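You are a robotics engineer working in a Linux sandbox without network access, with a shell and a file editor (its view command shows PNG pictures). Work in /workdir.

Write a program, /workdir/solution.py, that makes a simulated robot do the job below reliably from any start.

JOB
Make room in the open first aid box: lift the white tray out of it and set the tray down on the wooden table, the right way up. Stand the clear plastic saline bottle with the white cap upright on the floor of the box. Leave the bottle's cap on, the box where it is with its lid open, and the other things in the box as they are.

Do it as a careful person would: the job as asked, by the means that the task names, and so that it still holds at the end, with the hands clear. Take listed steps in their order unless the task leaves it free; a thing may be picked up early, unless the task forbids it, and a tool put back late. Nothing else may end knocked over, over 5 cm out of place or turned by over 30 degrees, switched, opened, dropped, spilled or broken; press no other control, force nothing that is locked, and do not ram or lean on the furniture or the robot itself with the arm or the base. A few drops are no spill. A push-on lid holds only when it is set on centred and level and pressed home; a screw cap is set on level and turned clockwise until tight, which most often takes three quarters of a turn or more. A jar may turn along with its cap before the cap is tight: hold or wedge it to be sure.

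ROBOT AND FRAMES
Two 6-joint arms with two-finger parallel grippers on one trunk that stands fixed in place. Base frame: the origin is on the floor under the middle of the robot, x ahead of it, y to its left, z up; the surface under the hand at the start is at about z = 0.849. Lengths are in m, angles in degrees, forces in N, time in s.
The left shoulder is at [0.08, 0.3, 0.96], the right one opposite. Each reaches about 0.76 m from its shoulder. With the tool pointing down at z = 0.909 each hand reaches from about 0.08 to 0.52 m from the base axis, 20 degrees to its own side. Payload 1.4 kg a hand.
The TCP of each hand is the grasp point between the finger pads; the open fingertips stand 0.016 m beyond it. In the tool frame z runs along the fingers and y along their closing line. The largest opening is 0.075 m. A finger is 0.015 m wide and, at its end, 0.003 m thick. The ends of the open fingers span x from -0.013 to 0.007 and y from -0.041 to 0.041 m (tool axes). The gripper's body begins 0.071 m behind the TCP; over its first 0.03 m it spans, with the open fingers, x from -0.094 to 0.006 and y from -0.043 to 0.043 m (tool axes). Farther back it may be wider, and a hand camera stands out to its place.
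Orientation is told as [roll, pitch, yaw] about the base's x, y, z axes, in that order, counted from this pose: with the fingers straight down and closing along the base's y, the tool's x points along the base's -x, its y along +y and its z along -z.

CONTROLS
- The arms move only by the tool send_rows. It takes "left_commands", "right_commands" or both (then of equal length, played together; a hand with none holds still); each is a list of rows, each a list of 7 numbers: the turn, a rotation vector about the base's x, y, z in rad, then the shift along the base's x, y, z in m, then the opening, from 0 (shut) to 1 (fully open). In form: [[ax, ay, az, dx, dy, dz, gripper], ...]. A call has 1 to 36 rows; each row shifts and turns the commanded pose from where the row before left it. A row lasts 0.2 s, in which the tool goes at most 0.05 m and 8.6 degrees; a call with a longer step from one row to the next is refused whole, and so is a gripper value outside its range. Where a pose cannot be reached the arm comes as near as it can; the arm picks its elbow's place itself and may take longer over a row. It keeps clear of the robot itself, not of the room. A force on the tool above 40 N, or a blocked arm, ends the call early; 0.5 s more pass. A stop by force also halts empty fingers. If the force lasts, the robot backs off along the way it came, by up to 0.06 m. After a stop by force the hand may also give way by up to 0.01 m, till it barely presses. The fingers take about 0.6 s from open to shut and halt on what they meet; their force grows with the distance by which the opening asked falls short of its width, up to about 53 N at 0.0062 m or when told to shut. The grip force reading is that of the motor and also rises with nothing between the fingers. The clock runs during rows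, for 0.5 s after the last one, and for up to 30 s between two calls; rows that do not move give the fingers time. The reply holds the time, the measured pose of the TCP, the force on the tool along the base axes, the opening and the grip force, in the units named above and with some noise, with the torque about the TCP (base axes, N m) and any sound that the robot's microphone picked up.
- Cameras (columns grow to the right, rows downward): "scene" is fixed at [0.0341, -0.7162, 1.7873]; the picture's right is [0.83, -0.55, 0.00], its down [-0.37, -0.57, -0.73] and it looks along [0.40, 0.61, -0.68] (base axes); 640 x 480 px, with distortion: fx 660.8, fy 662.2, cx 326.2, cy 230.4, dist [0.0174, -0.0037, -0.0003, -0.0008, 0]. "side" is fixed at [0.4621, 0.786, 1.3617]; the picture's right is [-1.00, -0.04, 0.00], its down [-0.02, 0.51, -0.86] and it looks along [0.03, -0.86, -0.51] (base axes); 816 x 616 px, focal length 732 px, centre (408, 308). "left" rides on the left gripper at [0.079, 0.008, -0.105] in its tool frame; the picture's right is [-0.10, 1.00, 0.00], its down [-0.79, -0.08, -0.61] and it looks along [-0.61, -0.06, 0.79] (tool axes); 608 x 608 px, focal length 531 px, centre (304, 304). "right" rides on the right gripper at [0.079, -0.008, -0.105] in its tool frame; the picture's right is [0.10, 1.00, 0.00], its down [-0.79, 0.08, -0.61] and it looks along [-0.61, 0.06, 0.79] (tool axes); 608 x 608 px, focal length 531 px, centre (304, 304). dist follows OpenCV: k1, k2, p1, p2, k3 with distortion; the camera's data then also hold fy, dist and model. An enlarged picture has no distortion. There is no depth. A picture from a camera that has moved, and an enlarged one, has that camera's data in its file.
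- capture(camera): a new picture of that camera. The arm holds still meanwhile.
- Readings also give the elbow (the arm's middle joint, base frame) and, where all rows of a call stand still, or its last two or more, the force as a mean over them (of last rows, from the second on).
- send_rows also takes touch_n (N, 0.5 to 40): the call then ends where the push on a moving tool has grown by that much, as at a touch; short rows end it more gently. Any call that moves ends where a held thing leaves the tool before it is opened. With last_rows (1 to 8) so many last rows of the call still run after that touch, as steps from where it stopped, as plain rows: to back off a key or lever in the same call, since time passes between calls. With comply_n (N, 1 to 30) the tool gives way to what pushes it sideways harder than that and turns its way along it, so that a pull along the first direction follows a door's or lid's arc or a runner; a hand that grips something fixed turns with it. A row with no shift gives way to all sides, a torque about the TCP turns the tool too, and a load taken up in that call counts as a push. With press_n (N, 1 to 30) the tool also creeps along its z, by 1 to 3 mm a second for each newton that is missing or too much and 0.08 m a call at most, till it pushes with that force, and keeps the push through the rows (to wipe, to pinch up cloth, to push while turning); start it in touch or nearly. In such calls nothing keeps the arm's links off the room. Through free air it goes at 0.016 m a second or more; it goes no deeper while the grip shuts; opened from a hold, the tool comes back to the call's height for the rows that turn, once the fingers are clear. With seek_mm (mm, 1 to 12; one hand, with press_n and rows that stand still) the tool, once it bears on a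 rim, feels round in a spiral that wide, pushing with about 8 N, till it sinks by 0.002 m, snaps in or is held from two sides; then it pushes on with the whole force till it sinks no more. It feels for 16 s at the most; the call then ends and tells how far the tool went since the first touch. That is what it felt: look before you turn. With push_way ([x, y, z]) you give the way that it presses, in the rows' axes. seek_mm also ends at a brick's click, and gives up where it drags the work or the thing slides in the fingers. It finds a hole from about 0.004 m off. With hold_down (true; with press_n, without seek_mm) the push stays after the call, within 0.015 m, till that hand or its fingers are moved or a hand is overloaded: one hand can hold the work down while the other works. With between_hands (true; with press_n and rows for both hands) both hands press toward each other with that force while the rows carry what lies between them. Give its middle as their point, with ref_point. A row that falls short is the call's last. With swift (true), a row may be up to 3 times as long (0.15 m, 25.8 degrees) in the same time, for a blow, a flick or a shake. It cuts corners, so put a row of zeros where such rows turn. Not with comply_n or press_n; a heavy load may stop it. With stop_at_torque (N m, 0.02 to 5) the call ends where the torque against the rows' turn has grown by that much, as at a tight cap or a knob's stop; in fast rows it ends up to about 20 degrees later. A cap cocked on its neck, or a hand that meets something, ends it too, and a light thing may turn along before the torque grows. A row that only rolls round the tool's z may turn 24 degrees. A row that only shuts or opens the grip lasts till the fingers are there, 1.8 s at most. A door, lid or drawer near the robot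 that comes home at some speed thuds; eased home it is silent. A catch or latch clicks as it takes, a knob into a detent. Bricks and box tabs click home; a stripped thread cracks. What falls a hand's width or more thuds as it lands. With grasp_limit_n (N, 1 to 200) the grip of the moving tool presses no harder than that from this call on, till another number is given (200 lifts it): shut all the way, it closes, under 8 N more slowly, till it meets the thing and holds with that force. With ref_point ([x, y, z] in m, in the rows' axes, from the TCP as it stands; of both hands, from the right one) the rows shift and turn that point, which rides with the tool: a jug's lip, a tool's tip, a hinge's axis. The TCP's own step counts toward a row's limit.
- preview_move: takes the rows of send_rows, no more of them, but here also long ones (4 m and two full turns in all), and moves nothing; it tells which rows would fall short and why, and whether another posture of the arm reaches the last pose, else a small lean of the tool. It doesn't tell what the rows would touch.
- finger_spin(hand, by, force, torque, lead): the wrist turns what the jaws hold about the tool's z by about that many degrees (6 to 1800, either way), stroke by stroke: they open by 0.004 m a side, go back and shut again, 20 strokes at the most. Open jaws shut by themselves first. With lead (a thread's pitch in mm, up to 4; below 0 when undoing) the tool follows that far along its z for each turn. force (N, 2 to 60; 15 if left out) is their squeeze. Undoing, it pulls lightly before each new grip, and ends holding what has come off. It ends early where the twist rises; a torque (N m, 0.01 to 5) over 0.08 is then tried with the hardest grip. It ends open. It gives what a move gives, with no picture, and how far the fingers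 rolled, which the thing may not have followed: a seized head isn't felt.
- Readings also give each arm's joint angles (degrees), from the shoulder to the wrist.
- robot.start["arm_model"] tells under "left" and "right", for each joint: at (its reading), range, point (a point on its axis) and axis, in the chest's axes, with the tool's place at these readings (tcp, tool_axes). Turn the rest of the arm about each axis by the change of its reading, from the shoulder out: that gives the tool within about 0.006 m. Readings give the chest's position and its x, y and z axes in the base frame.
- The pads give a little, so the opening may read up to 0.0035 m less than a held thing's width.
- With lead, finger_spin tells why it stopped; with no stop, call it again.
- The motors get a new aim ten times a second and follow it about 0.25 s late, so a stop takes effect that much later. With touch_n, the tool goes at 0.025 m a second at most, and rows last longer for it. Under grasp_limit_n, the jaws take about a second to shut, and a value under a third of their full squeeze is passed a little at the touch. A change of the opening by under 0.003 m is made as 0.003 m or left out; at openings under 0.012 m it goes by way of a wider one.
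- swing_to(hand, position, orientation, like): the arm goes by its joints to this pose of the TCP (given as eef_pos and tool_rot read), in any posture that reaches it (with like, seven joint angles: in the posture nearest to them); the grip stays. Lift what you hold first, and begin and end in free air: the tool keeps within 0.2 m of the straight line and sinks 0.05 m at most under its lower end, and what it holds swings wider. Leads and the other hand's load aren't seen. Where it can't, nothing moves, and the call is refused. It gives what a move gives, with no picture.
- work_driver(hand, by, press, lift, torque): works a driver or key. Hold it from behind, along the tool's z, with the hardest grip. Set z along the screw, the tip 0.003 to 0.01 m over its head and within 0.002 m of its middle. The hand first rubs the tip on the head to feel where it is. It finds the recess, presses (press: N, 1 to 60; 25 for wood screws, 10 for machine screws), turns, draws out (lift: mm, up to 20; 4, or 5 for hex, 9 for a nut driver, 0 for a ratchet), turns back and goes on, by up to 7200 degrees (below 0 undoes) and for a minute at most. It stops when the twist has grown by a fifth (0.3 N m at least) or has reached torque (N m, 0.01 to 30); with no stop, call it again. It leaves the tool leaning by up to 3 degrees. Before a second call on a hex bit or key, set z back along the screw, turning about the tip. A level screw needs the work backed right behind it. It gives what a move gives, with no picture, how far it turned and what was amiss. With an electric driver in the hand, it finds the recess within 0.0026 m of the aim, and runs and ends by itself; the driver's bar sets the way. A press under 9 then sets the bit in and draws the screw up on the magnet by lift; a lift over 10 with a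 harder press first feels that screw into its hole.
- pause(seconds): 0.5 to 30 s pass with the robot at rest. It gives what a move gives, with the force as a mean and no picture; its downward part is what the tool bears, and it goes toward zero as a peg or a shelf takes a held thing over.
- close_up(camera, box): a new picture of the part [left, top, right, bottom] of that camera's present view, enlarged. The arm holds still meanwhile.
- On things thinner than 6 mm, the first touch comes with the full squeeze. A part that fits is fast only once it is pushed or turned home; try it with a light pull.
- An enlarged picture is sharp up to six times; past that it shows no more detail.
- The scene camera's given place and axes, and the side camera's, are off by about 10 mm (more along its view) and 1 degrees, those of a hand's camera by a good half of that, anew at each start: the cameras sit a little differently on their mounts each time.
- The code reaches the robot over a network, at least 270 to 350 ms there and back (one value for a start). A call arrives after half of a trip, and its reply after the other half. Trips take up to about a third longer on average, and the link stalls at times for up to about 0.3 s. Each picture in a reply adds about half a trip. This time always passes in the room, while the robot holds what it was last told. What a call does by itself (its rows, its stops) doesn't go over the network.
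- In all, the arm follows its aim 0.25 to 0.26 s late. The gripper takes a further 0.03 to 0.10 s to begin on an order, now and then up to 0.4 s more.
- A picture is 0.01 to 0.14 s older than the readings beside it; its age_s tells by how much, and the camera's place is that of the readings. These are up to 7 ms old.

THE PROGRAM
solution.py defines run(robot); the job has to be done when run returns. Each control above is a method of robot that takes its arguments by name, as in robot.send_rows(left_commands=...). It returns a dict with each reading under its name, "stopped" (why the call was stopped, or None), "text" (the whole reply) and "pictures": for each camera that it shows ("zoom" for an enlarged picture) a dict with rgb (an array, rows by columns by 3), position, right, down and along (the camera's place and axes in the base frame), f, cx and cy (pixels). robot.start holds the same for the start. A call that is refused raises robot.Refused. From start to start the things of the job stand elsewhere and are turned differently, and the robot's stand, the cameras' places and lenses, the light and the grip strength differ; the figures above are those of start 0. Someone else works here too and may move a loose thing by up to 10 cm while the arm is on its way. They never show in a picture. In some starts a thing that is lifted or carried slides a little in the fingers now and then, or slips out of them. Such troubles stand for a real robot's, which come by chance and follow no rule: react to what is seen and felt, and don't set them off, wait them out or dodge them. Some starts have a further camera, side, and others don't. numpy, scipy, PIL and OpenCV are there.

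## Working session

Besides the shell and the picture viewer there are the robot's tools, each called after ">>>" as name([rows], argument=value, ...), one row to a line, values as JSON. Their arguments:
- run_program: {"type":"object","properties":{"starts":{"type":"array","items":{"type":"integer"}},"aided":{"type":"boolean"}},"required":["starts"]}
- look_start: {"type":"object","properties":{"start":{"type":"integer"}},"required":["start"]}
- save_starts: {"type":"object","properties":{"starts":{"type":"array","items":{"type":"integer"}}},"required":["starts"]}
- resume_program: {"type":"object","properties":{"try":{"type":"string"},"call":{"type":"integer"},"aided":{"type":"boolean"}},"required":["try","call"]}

Start 0 reads:
time: 0.0
left_eef_pos: [0.3069, 0.3006, 0.8849]
left_tool_rot: [0.3, -0.4, -0.4]
left_wrist_force: [-0.3, 0.3, 0.7]
left_moment: [0.02, 0.01, 0.01]
left_finger_gap: 0.075
left_gripper_force: 0.0
left_joint angles: [0.1, 7.9, 0.0, 118.2, 53.5, 90.3, -0.3]
left_elbow: [0.1161, 0.3001, 1.2219]
right_eef_pos: [0.3995, -0.3031, 0.8844]
right_tool_rot: [-0.5, -0.5, 0.1]
right_wrist_force: [0.3, -0.9, 0.6]
right_moment: [0.0, 0.0, 0.02]
right_finger_gap: 0.075
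right_gripper_force: 0.0
right_joint angles: [-0.2, 26.8, 0.0, 93.2, 59.5, 90.5, -0.3]
right_elbow: [0.1988, -0.301, 1.1959]
chest position: [0.0001, 0.0, 0.9601]
chest axes: [[1.0, 0.0, 0.0], [0.0, 1.0, 0.0], [0.0, 0.0, 1.0]]
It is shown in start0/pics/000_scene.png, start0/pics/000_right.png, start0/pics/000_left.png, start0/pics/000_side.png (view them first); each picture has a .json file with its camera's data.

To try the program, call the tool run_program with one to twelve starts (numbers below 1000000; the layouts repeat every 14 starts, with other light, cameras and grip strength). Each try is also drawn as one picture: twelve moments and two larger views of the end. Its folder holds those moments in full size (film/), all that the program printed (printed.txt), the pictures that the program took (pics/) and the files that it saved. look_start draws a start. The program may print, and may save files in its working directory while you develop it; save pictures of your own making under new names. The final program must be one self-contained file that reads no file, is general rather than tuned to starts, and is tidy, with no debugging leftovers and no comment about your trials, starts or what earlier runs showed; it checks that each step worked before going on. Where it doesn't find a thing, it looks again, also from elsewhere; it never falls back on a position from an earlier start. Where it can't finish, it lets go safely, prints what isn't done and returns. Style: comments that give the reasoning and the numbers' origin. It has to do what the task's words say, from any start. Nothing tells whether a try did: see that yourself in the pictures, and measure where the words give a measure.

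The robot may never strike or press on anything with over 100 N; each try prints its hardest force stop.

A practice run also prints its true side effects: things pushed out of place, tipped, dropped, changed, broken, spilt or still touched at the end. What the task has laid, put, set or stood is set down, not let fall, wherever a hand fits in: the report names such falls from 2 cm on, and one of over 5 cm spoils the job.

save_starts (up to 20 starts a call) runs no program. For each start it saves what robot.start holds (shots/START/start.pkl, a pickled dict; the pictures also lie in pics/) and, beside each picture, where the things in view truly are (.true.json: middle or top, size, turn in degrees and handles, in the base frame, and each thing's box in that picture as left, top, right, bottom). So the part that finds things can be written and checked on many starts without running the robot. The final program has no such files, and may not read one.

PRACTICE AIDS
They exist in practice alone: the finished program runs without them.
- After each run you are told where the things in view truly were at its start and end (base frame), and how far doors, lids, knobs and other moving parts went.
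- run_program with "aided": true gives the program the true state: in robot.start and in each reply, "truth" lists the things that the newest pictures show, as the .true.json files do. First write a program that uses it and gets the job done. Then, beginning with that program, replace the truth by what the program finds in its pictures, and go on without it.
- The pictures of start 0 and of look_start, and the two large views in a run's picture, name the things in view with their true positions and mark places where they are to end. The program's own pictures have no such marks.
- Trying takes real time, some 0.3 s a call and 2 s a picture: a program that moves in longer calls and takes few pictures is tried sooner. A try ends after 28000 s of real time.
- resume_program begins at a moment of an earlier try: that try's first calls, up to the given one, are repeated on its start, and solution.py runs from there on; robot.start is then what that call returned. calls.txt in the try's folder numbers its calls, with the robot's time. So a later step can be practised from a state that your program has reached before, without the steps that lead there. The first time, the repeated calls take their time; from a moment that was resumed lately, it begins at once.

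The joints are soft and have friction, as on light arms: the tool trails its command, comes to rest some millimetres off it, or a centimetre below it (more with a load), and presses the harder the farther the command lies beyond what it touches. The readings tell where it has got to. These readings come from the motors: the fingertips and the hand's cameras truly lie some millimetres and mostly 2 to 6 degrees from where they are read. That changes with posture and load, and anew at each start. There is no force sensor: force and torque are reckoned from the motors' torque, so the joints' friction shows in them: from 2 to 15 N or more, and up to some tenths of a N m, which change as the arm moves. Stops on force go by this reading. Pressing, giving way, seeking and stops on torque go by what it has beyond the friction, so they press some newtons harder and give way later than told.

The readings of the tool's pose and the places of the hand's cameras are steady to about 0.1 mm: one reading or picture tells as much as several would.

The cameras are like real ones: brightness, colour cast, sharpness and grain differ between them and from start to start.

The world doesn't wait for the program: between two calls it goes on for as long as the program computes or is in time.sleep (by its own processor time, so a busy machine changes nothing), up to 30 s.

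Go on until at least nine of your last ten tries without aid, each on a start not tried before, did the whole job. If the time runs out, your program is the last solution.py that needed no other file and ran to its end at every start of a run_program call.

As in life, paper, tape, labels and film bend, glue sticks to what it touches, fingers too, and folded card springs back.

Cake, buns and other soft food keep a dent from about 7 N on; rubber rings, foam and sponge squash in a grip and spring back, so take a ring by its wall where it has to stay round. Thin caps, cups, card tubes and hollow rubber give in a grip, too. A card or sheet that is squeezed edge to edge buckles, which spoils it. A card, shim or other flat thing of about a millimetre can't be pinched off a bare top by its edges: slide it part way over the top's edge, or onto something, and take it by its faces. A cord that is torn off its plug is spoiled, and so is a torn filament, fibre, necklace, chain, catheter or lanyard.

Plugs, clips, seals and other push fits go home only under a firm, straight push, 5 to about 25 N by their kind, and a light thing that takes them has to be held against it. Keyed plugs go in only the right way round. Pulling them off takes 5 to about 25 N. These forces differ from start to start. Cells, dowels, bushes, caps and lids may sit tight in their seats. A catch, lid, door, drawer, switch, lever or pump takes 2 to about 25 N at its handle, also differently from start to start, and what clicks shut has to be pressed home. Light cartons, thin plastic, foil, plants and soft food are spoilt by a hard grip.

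```bash
cd /workdir; ls -laR . | head -50; for f in start0/pics/*.json; do echo $f; cat $f; echo; done; nproc; free -g; python3 -c "import cv2, scipy, numpy; print(cv2.__version__, scipy.__version__, numpy.__version__)"; pip list 2>/dev/null
```

```text
.:
total 16
drwxr-xr-x  4 agent agent 4096 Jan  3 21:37 .
drwxr-xr-x 22 root  root  4096 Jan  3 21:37 ..
drwxr-xr-x  2 agent agent 4096 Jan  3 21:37 pics
drwxr-xr-x  3 agent agent 4096 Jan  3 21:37 start0

./pics:
total 8
drwxr-xr-x 2 agent agent 4096 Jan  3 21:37 .
drwxr-xr-x 4 agent agent 4096 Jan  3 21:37 ..

./start0:
total 12
drwxr-xr-x 3 agent agent 4096 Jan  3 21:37 .
drwxr-xr-x 4 agent agent 4096 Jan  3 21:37 ..
drwxr-xr-x 2 agent agent 4096 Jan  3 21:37 pics

./start0/pics:
total 1900
drwxr-xr-x 2 agent agent   4096 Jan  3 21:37 .
drwxr-xr-x 3 agent agent   4096 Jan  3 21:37 ..
-rw-r--r-- 1 agent agent    198 Jan  1  1970 000_left.json
-rw-r--r-- 1 agent agent 395190 Jan  1  1970 000_left.png
-rw-r--r-- 1 agent agent    199 Jan  1  1970 000_right.json
-rw-r--r-- 1 agent agent 429147 Jan  1  1970 000_right.png
-rw-r--r-- 1 agent agent    278 Jan  1  1970 000_scene.json
-rw-r--r-- 1 agent agent 406953 Jan  1  1970 000_scene.png
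-rw-r--r-- 1 agent agent    197 Jan  1  1970 000_side.json
-rw-r--r-- 1 agent agent 681447 Jan  1  1970 000_side.png
start0/pics/000_left.json
{"position": [0.2275, 0.3086, 0.9888], "right": [0.1021, 0.9948, 0.0054], "down": [0.7827, -0.0837, 0.6168], "along": [0.614, -0.0588, -0.7871], "f": 531.3, "cx": 304.0, "cy": 304.0, "age_s": 0.107}
start0/pics/000_right.json
{"position": [0.3196, -0.3093, 0.9893], "right": [-0.1005, 0.9949, -0.009], "down": [0.7811, 0.0845, 0.6186], "along": [0.6162, 0.0551, -0.7856], "f": 531.3, "cx": 304.0, "cy": 304.0, "age_s": 0.106}
start0/pics/000_scene.json
{"position": [0.0341, -0.7162, 1.7873], "right": [0.8348, -0.5506, 0.0], "down": [-0.3741, -0.5672, -0.7337], "along": [0.404, 0.6124, -0.6795], "f": 660.8, "cx": 326.2, "cy": 230.4, "fy": 662.2, "dist": [0.0174, -0.0037, -0.0003, -0.0008, 0], "model": "radial", "age_s": 0.126}
start0/pics/000_side.json
{"position": [0.4621, 0.786, 1.3617], "right": [-0.9993, -0.0372, 0.0], "down": [-0.0188, 0.506, -0.8623], "along": [0.0321, -0.8617, -0.5064], "f": 732.0, "cx": 408.0, "cy": 308.0, "age_s": 0.122}
2
               total        used        free      shared  buff/cache   available
Mem:               3           0           3           0           0           3
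Swap:              0           0           0
4.12.0 1.16.1 2.3.5
```

View /workdir/start0/pics/000_scene.png

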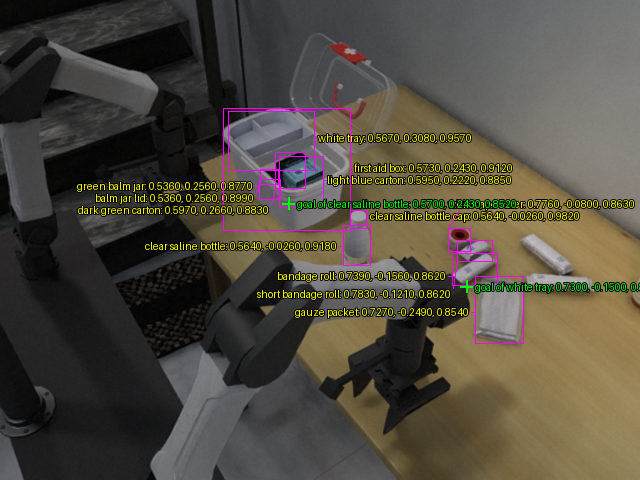

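View /workdir/start0/pics/000_right.png

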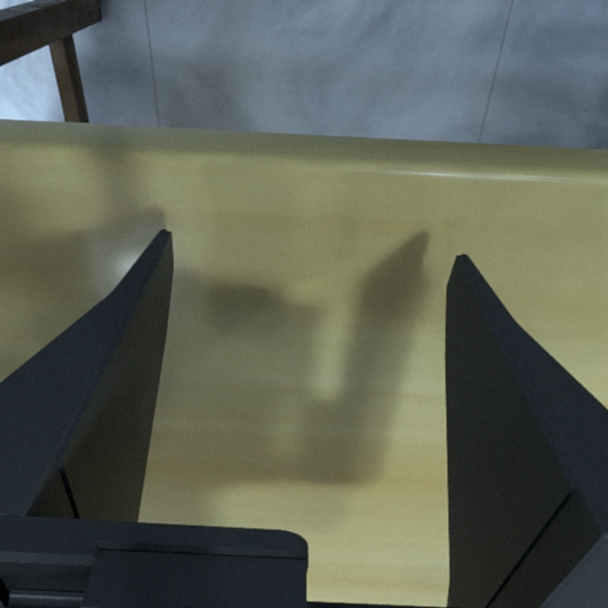

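View /workdir/start0/pics/000_left.png

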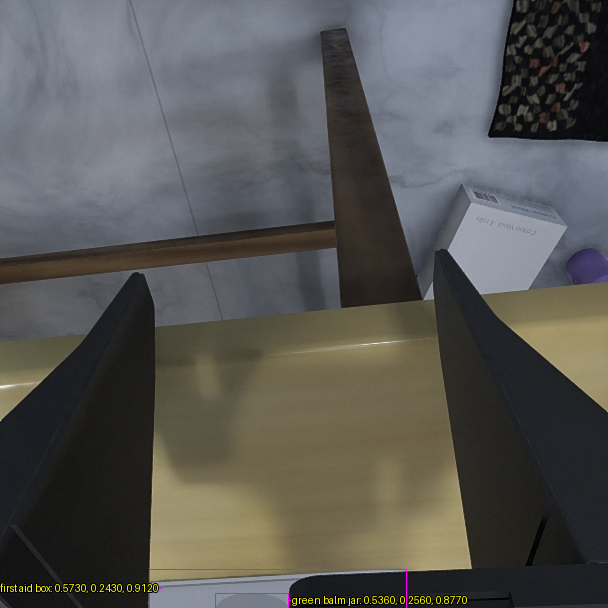

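View /workdir/start0/pics/000_side.png

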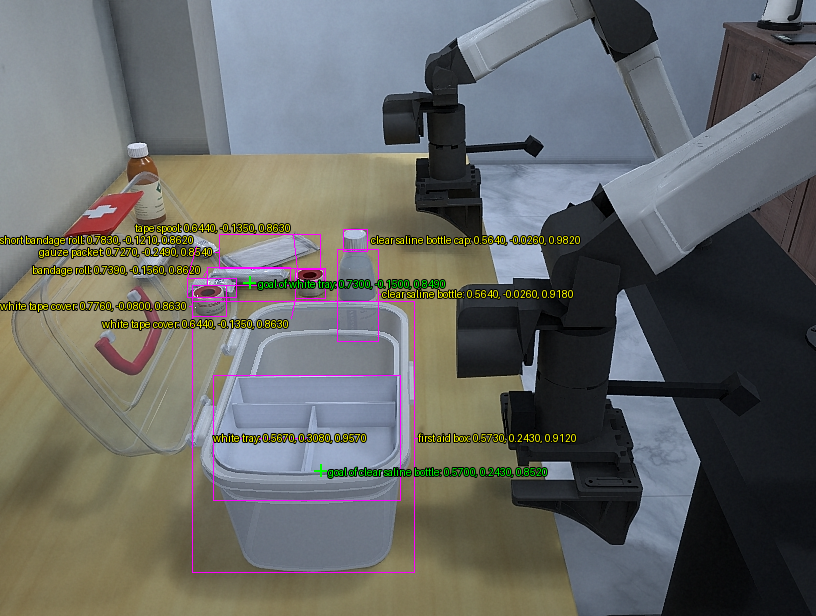

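>>> save_starts(starts=[0,1,2,3,4,5,6,7,8,9,10,11,12,13])

```text
shots/0: start.pkl, pics/000_scene.true.json, pics/000_right.true.json, pics/000_left.true.json, pics/000_side.true.json
shots/1: start.pkl, pics/000_scene.true.json, pics/000_right.true.json, pics/000_left.true.json, pics/000_side.true.json
shots/2: start.pkl, pics/000_scene.true.json, pics/000_right.true.json, pics/000_left.true.json, pics/000_side.true.json
shots/3: start.pkl, pics/000_scene.true.json, pics/000_right.true.json, pics/000_left.true.json, pics/000_side.true.json
shots/4: start.pkl, pics/000_scene.true.json, pics/000_right.true.json, pics/000_left.true.json, pics/000_side.true.json
shots/5: start.pkl, pics/000_scene.true.json, pics/000_right.true.json, pics/000_left.true.json, pics/000_side.true.json
shots/6: start.pkl, pics/000_scene.true.json, pics/000_right.true.json, pics/000_left.true.json, pics/000_side.true.json
shots/7: start.pkl, pics/000_scene.true.json, pics/000_right.true.json, pics/000_left.true.json, pics/000_side.true.json
shots/8: start.pkl, pics/000_scene.true.json, pics/000_right.true.json, pics/000_left.true.json, pics/000_side.true.json
shots/9: start.pkl, pics/000_scene.true.json, pics/000_right.true.json, pics/000_left.true.json, pics/000_side.true.json
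shots/10: start.pkl, pics/000_scene.true.json, pics/000_right.true.json, pics/000_left.true.json, pics/000_side.true.json
shots/11: start.pkl, pics/000_scene.true.json, pics/000_right.true.json, pics/000_left.true.json, pics/000_side.true.json
shots/12: start.pkl, pics/000_scene.true.json, pics/000_right.true.json, pics/000_left.true.json, pics/000_side.true.json
shots/13: start.pkl, pics/000_scene.true.json, pics/000_right.true.json, pics/000_left.true.json, pics/000_side.true.json
```

```bash
cd /workdir; ls shots/0 shots/0/pics; cat shots/0/pics/000_scene.true.json; echo; cat shots/0/pics/000_side.true.json; python3 -c "
import pickle
d=pickle.load(open('shots/0/start.pkl','rb'))
for k,v in d.items():
    if k=='pictures':
        for c,p in v.items(): print(c,{a:(b if a!='rgb' else b.shape) for a,b in p.items()})
    else: print(k,repr(v))
"
```

```text
shots/0:
pics
start.pkl

shots/0/pics:
000_left.json
000_left.png
000_left.true.json
000_right.json
000_right.png
000_right.true.json
000_scene.json
000_scene.png
000_scene.true.json
000_side.json
000_side.png
000_side.true.json
{"time_s": 0.0, "things": [{"name": "white tray", "centre": [0.567, 0.308, 0.957], "size": [0.127, 0.148, 0.031], "yaw": -87.0, "tilt": 0, "foot_top_z": [0.941, 0.972], "box": [228, 111, 314, 170]}, {"name": "wooden table", "top": [0.73, -0.15, 0.849], "size": [1.2, 0.71], "yaw": -87.0}, {"name": "clear saline bottle", "centre": [0.564, -0.026, 0.918], "size": [0.049, 0.049, 0.138], "yaw": -137.0, "tilt": 0, "foot_top_z": [0.849, 0.987], "box": [343, 225, 370, 265]}, {"name": "first aid box", "top": [0.57, 0.243, 0.852], "size": [0.222, 0.116], "yaw": -87.0}, {"name": "green balm jar", "centre": [0.536, 0.256, 0.877], "size": [0.043, 0.043, 0.05], "yaw": -67.0, "tilt": 0, "foot_top_z": [0.852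, 0.902], "box": [259, 179, 280, 199]}, {"name": "balm jar lid", "centre": [0.536, 0.256, 0.899], "size": [0.036, 0.036, 0.013], "yaw": -67.0, "tilt": 0, "foot_top_z": [0.893, 0.906], "box": [260, 169, 278, 184]}, {"name": "first aid box", "centre": [0.573, 0.243, 0.912], "size": [0.275, 0.182, 0.126], "yaw": -87.0, "tilt": 0, "foot_top_z": [0.849, 0.975], "box": [223, 108, 350, 230]}, {"name": "dark green carton", "centre": [0.597, 0.266, 0.883], "size": [0.022, 0.066, 0.062], "yaw": -86.0, "tilt": 0, "foot_top_z": [0.852, 0.914], "box": [275, 152, 305, 188]}, {"name": "white tape cover", "centre": [0.644, -0.135, 0.863], "size": [0.042, 0.042, 0.027], "yaw": -67.0, "tilt": 0, "foot_top_z": [0.85, 0.876]}, {"name": "tape spool", "centre": [0.644, -0.135, 0.863], "size": [0.037, 0.037, 0.027], "yaw": -67.0, "tilt": 0, "foot_top_z": [0.849, 0.876]}, {"name": "light blue carton", "centre": [0.595, 0.222, 0.885], "size": [0.062, 0.07, 0.066], "yaw": -86.0, "tilt": 0, "foot_top_z": [0.852, 0.918], "box": [279, 156, 323, 206]}, {"name": "gauze packet", "centre": [0.727, -0.249, 0.854], "corners": [[0.8, -0.229, 0.855], [0.754, -0.178, 0.855], [0.652, -0.268, 0.855], [0.699, -0.321, 0.855]], "top_z": 0.862, "box": [475, 276, 523, 343]}, {"name": "clear saline bottle cap", "centre": [0.564, -0.026, 0.982], "size": [0.028, 0.028, 0.017], "yaw": -137.0, "tilt": 0, "foot_top_z": [0.974, 0.991], "box": [350, 210, 366, 228]}, {"name": "bandage roll", "centre": [0.739, -0.156, 0.862], "corners": [[0.791, -0.159, 0.867], [0.79, -0.144, 0.856], [0.687, -0.153, 0.856], [0.689, -0.167, 0.867]], "top_z": 0.873, "box": [452, 253, 497, 285]}, {"name": "short bandage roll", "centre": [0.783, -0.121, 0.862], "corners": [[0.805, -0.106, 0.86], [0.762, -0.107, 0.859], [0.763, -0.131, 0.863], [0.804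, -0.132, 0.863]], "top_z": 0.874, "box": [457, 240, 492, 261]}, {"name": "white tape cover", "centre": [0.776, -0.08, 0.863], "size": [0.042, 0.042, 0.027], "yaw": -137.0, "tilt": 0, "foot_top_z": [0.85, 0.876], "box": [448, 228, 470, 251]}]}
{"time_s": 0.0, "things": [{"name": "white tray", "centre": [0.567, 0.308, 0.957], "size": [0.127, 0.148, 0.031], "yaw": -87.0, "tilt": 0, "foot_top_z": [0.941, 0.972], "box": [213, 375, 400, 500]}, {"name": "wooden table", "top": [0.73, -0.15, 0.849], "size": [1.2, 0.71], "yaw": -87.0}, {"name": "clear saline bottle", "centre": [0.564, -0.026, 0.918], "size": [0.049, 0.049, 0.138], "yaw": -137.0, "tilt": 0, "foot_top_z": [0.849, 0.987], "box": [337, 249, 378, 341]}, {"name": "first aid box", "top": [0.57, 0.243, 0.852], "size": [0.222, 0.116], "yaw": -87.0}, {"name": "green balm jar", "centre": [0.536, 0.256, 0.877], "size": [0.043, 0.043, 0.05], "yaw": -67.0, "tilt": 0, "foot_top_z": [0.852, 0.902]}, {"name": "balm jar lid", "centre": [0.536, 0.256, 0.899], "size": [0.036, 0.036, 0.013], "yaw": -67.0, "tilt": 0, "foot_top_z": [0.893, 0.906]}, {"name": "first aid box", "centre": [0.573, 0.243, 0.912], "size": [0.275, 0.182, 0.126], "yaw": -87.0, "tilt": 0, "foot_top_z": [0.849, 0.975], "box": [192, 301, 414, 572]}, {"name": "dark green carton", "centre": [0.597, 0.266, 0.883], "size": [0.022, 0.066, 0.062], "yaw": -86.0, "tilt": 0, "foot_top_z": [0.852, 0.914]}, {"name": "white tape cover", "centre": [0.644, -0.135, 0.863], "size": [0.042, 0.042, 0.027], "yaw": -67.0, "tilt": 0, "foot_top_z": [0.85, 0.876], "box": [295, 268, 325, 298]}, {"name": "tape spool", "centre": [0.644, -0.135, 0.863], "size": [0.037, 0.037, 0.027], "yaw": -67.0, "tilt": 0, "foot_top_z": [0.849, 0.876], "box": [297, 269, 323, 281]}, {"name": "light blue carton",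 "centre": [0.595, 0.222, 0.885], "size": [0.062, 0.07, 0.066], "yaw": -86.0, "tilt": 0, "foot_top_z": [0.852, 0.918]}, {"name": "gauze packet", "centre": [0.727, -0.249, 0.854], "corners": [[0.8, -0.229, 0.855], [0.754, -0.178, 0.855], [0.652, -0.268, 0.855], [0.699, -0.321, 0.855]], "top_z": 0.862, "box": [219, 234, 320, 268]}, {"name": "clear saline bottle cap", "centre": [0.564, -0.026, 0.982], "size": [0.028, 0.028, 0.017], "yaw": -137.0, "tilt": 0, "foot_top_z": [0.974, 0.991], "box": [343, 229, 367, 251]}, {"name": "bandage roll", "centre": [0.739, -0.156, 0.862], "corners": [[0.791, -0.159, 0.867], [0.79, -0.144, 0.856], [0.687, -0.153, 0.856], [0.689, -0.167, 0.867]], "top_z": 0.873, "box": [207, 267, 290, 285]}, {"name": "short bandage roll", "centre": [0.783, -0.121, 0.862], "corners": [[0.805, -0.106, 0.86], [0.762, -0.107, 0.859], [0.763, -0.131, 0.863], [0.804, -0.132, 0.863]], "top_z": 0.874, "box": [187, 278, 236, 297]}, {"name": "white tape cover", "centre": [0.776, -0.08, 0.863], "size": [0.042, 0.042, 0.027], "yaw": -137.0, "tilt": 0, "foot_top_z": [0.85, 0.876], "box": [192, 285, 226, 316]}]}stopped None
text 'time: 0.0\nleft_eef_pos: [0.3069, 0.3006, 0.8849]\nleft_tool_rot: [0.3, -0.4, -0.4]\nleft_wrist_force: [-0.3, 0.3, 0.7]\nleft_moment: [0.02, 0.01, 0.01]\nleft_finger_gap: 0.075\nleft_gripper_force: 0.0\nleft_joint angles: [0.1, 7.9, 0.0, 118.2, 53.5, 90.3, -0.3]\nleft_elbow: [0.1161, 0.3001, 1.2219]\nright_eef_pos: [0.3995, -0.3031, 0.8844]\nright_tool_rot: [-0.5, -0.5, 0.1]\nright_wrist_force: [0.3, -0.9, 0.6]\nright_moment: [0.0, 0.0, 0.02]\nright_finger_gap: 0.075\nright_gripper_force: 0.0\nright_joint angles: [-0.2, 26.8, 0.0, 93.2, 59.5, 90.5, -0.3]\nright_elbow: [0.1988, -0.301, 1.1959]\nchest position: [0.0001, 0.0, 0.9601]\nchest axes: [[1.0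, 0.0, 0.0], [0.0, 1.0, 0.0], [0.0, 0.0, 1.0]]'
time 0.0
left_eef_pos [0.3069, 0.3006, 0.8849]
left_tool_rot [0.3, -0.4, -0.4]
left_wrist_force [-0.3, 0.3, 0.7]
left_moment [0.02, 0.01, 0.01]
left_finger_gap 0.075
left_gripper_force 0.0
left_joint angles [0.1, 7.9, 0.0, 118.2, 53.5, 90.3, -0.3]
left_elbow [0.1161, 0.3001, 1.2219]
right_eef_pos [0.3995, -0.3031, 0.8844]
right_tool_rot [-0.5, -0.5, 0.1]
right_wrist_force [0.3, -0.9, 0.6]
right_moment [0.0, 0.0, 0.02]
right_finger_gap 0.075
right_gripper_force 0.0
right_joint angles [-0.2, 26.8, 0.0, 93.2, 59.5, 90.5, -0.3]
right_elbow [0.1988, -0.301, 1.1959]
chest position [0.0001, 0.0, 0.9601]
chest axes [[1.0, 0.0, 0.0], [0.0, 1.0, 0.0], [0.0, 0.0, 1.0]]
scene {'position': array([ 0.0341, -0.7162,  1.7873]), 'right': array([ 0.8348, -0.5506,  0.    ]), 'down': array([-0.3741, -0.5672, -0.7337]), 'along': array([ 0.404 ,  0.6124, -0.6795]), 'f': 660.8, 'cx': 326.2, 'cy': 230.4, 'fy': 662.2, 'dist': array([ 0.0174, -0.0037, -0.0003, -0.0008,  0.    ]), 'model': 'radial', 'age_s': 0.126, 'rgb': (480, 640, 3)}
right {'position': array([ 0.3196, -0.3093,  0.9893]), 'right': array([-0.1005,  0.9949, -0.009 ]), 'down': array([0.7811, 0.0845, 0.6186]), 'along': array([ 0.6162,  0.0551, -0.7856]), 'f': 531.3, 'cx': 304.0, 'cy': 304.0, 'age_s': 0.106, 'rgb': (608, 608, 3)}
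left {'position': array([0.2275, 0.3086, 0.9888]), 'right': array([0.1021, 0.9948, 0.0054]), 'down': array([ 0.7827, -0.0837,  0.6168]), 'along': array([ 0.614 , -0.0588, -0.7871]), 'f': 531.3, 'cx': 304.0, 'cy': 304.0, 'age_s': 0.107, 'rgb': (608, 608, 3)}
side {'position': array([0.4621, 0.786 , 1.3617]), 'right': array([-0.9993, -0.0372,  0.    ]), 'down': array([-0.0188,  0.506 , -0.8623]), 'along': array([ 0.0321, -0.8617, -0.5064]), 'f': 732.0, 'cx': 408.0, 'cy': 308.0, 'age_s': 0.122, 'rgb': (616, 816, 3)}
arm_model {'left': {'at': [0.1, 7.88, 0.0, 118.25, 53.51, 90.27, -0.28], 'range': [[-148.0, 173.0], [-88.0, 118.0], [0.0, 0.0], [2.0, 175.0], [-88.0, 88.0], [2.0, 178.0], [-118.0, 118.0]], 'point': [[0.06, 0.3, -0.0409], [0.08, 0.2999, 0.0], [0.08, 0.2999, 0.0], [0.1162, 0.2999, 0.2615], [0.3495, 0.2995, 0.1655], [0.3894, 0.2994, 0.0918], [0.3502, 0.2997, 0.0562]], 'axis': [[0.0, 0.0, -1.0], [0.0017, 1.0, 0.0], [0.0, 0.0, 0.0], [0.0017, 1.0, 0.0], [0.0017, 1.0, 0.0], [1.0, -0.0017, 0.0063], [-0.0063, -0.0047, 1.0]], 'slides': [False, False, False, False, False, False, False], 'tcp': [0.307, 0.3006, -0.0751], 'tool_axes': [[-1.0, 0.0066, -0.0063], [0.0066, 1.0, 0.0047], [0.0063, 0.0047, -1.0]]}, 'right': {'at': [-0.22, 26.76, 0.0, 93.24, 59.47, 90.46, -0.29], 'range': [[-148.0, 173.0], [-88.0, 118.0], [0.0, 0.0], [2.0, 175.0], [-88.0, 88.0], [2.0, 178.0], [-118.0, 118.0]], 'point': [[0.06, -0.3, -0.0409], [0.08, -0.3001, 0.0], [0.08, -0.3001, 0.0], [0.1989, -0.3005, 0.2357], [0.4411, -0.3015, 0.1652], [0.4812, -0.3016, 0.0915], [0.4421, -0.3018, 0.0559]], 'axis': [[0.0, 0.0, 1.0], [0.0039, 1.0, 0.0], [0.0, 0.0, 0.0], [0.0039, 1.0, 0.0], [0.0039, 1.0, 0.0], [-1.0, 0.0039, -0.0092], [0.0092, -0.008, -0.9999]], 'slides': [False, False, False, False, False, False, False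], 'tcp': [0.3993, -0.3029, -0.0755], 'tool_axes': [[-1.0, -0.0012, -0.0091], [-0.0011, 1.0, -0.008], [0.0092, -0.008, -0.9999]]}}
```

```bash
cd /workdir; mkdir -p tmp; python3 -c "
import cv2, numpy as np
for nm,rng in (('a',range(0,6)),('b',range(6,12)),('c',range(12,14))):
    ims=[cv2.imread(f'shots/{i}/pics/000_scene.png') for i in rng]
    while len(ims)%3: ims.append(ims[0]*0)
    cv2.imwrite(f'tmp/scene_{nm}.png',np.vstack([np.hstack(ims[i:i+3]) for i in range(0,len(ims),3)]))
"
```

```text
(no output)
```

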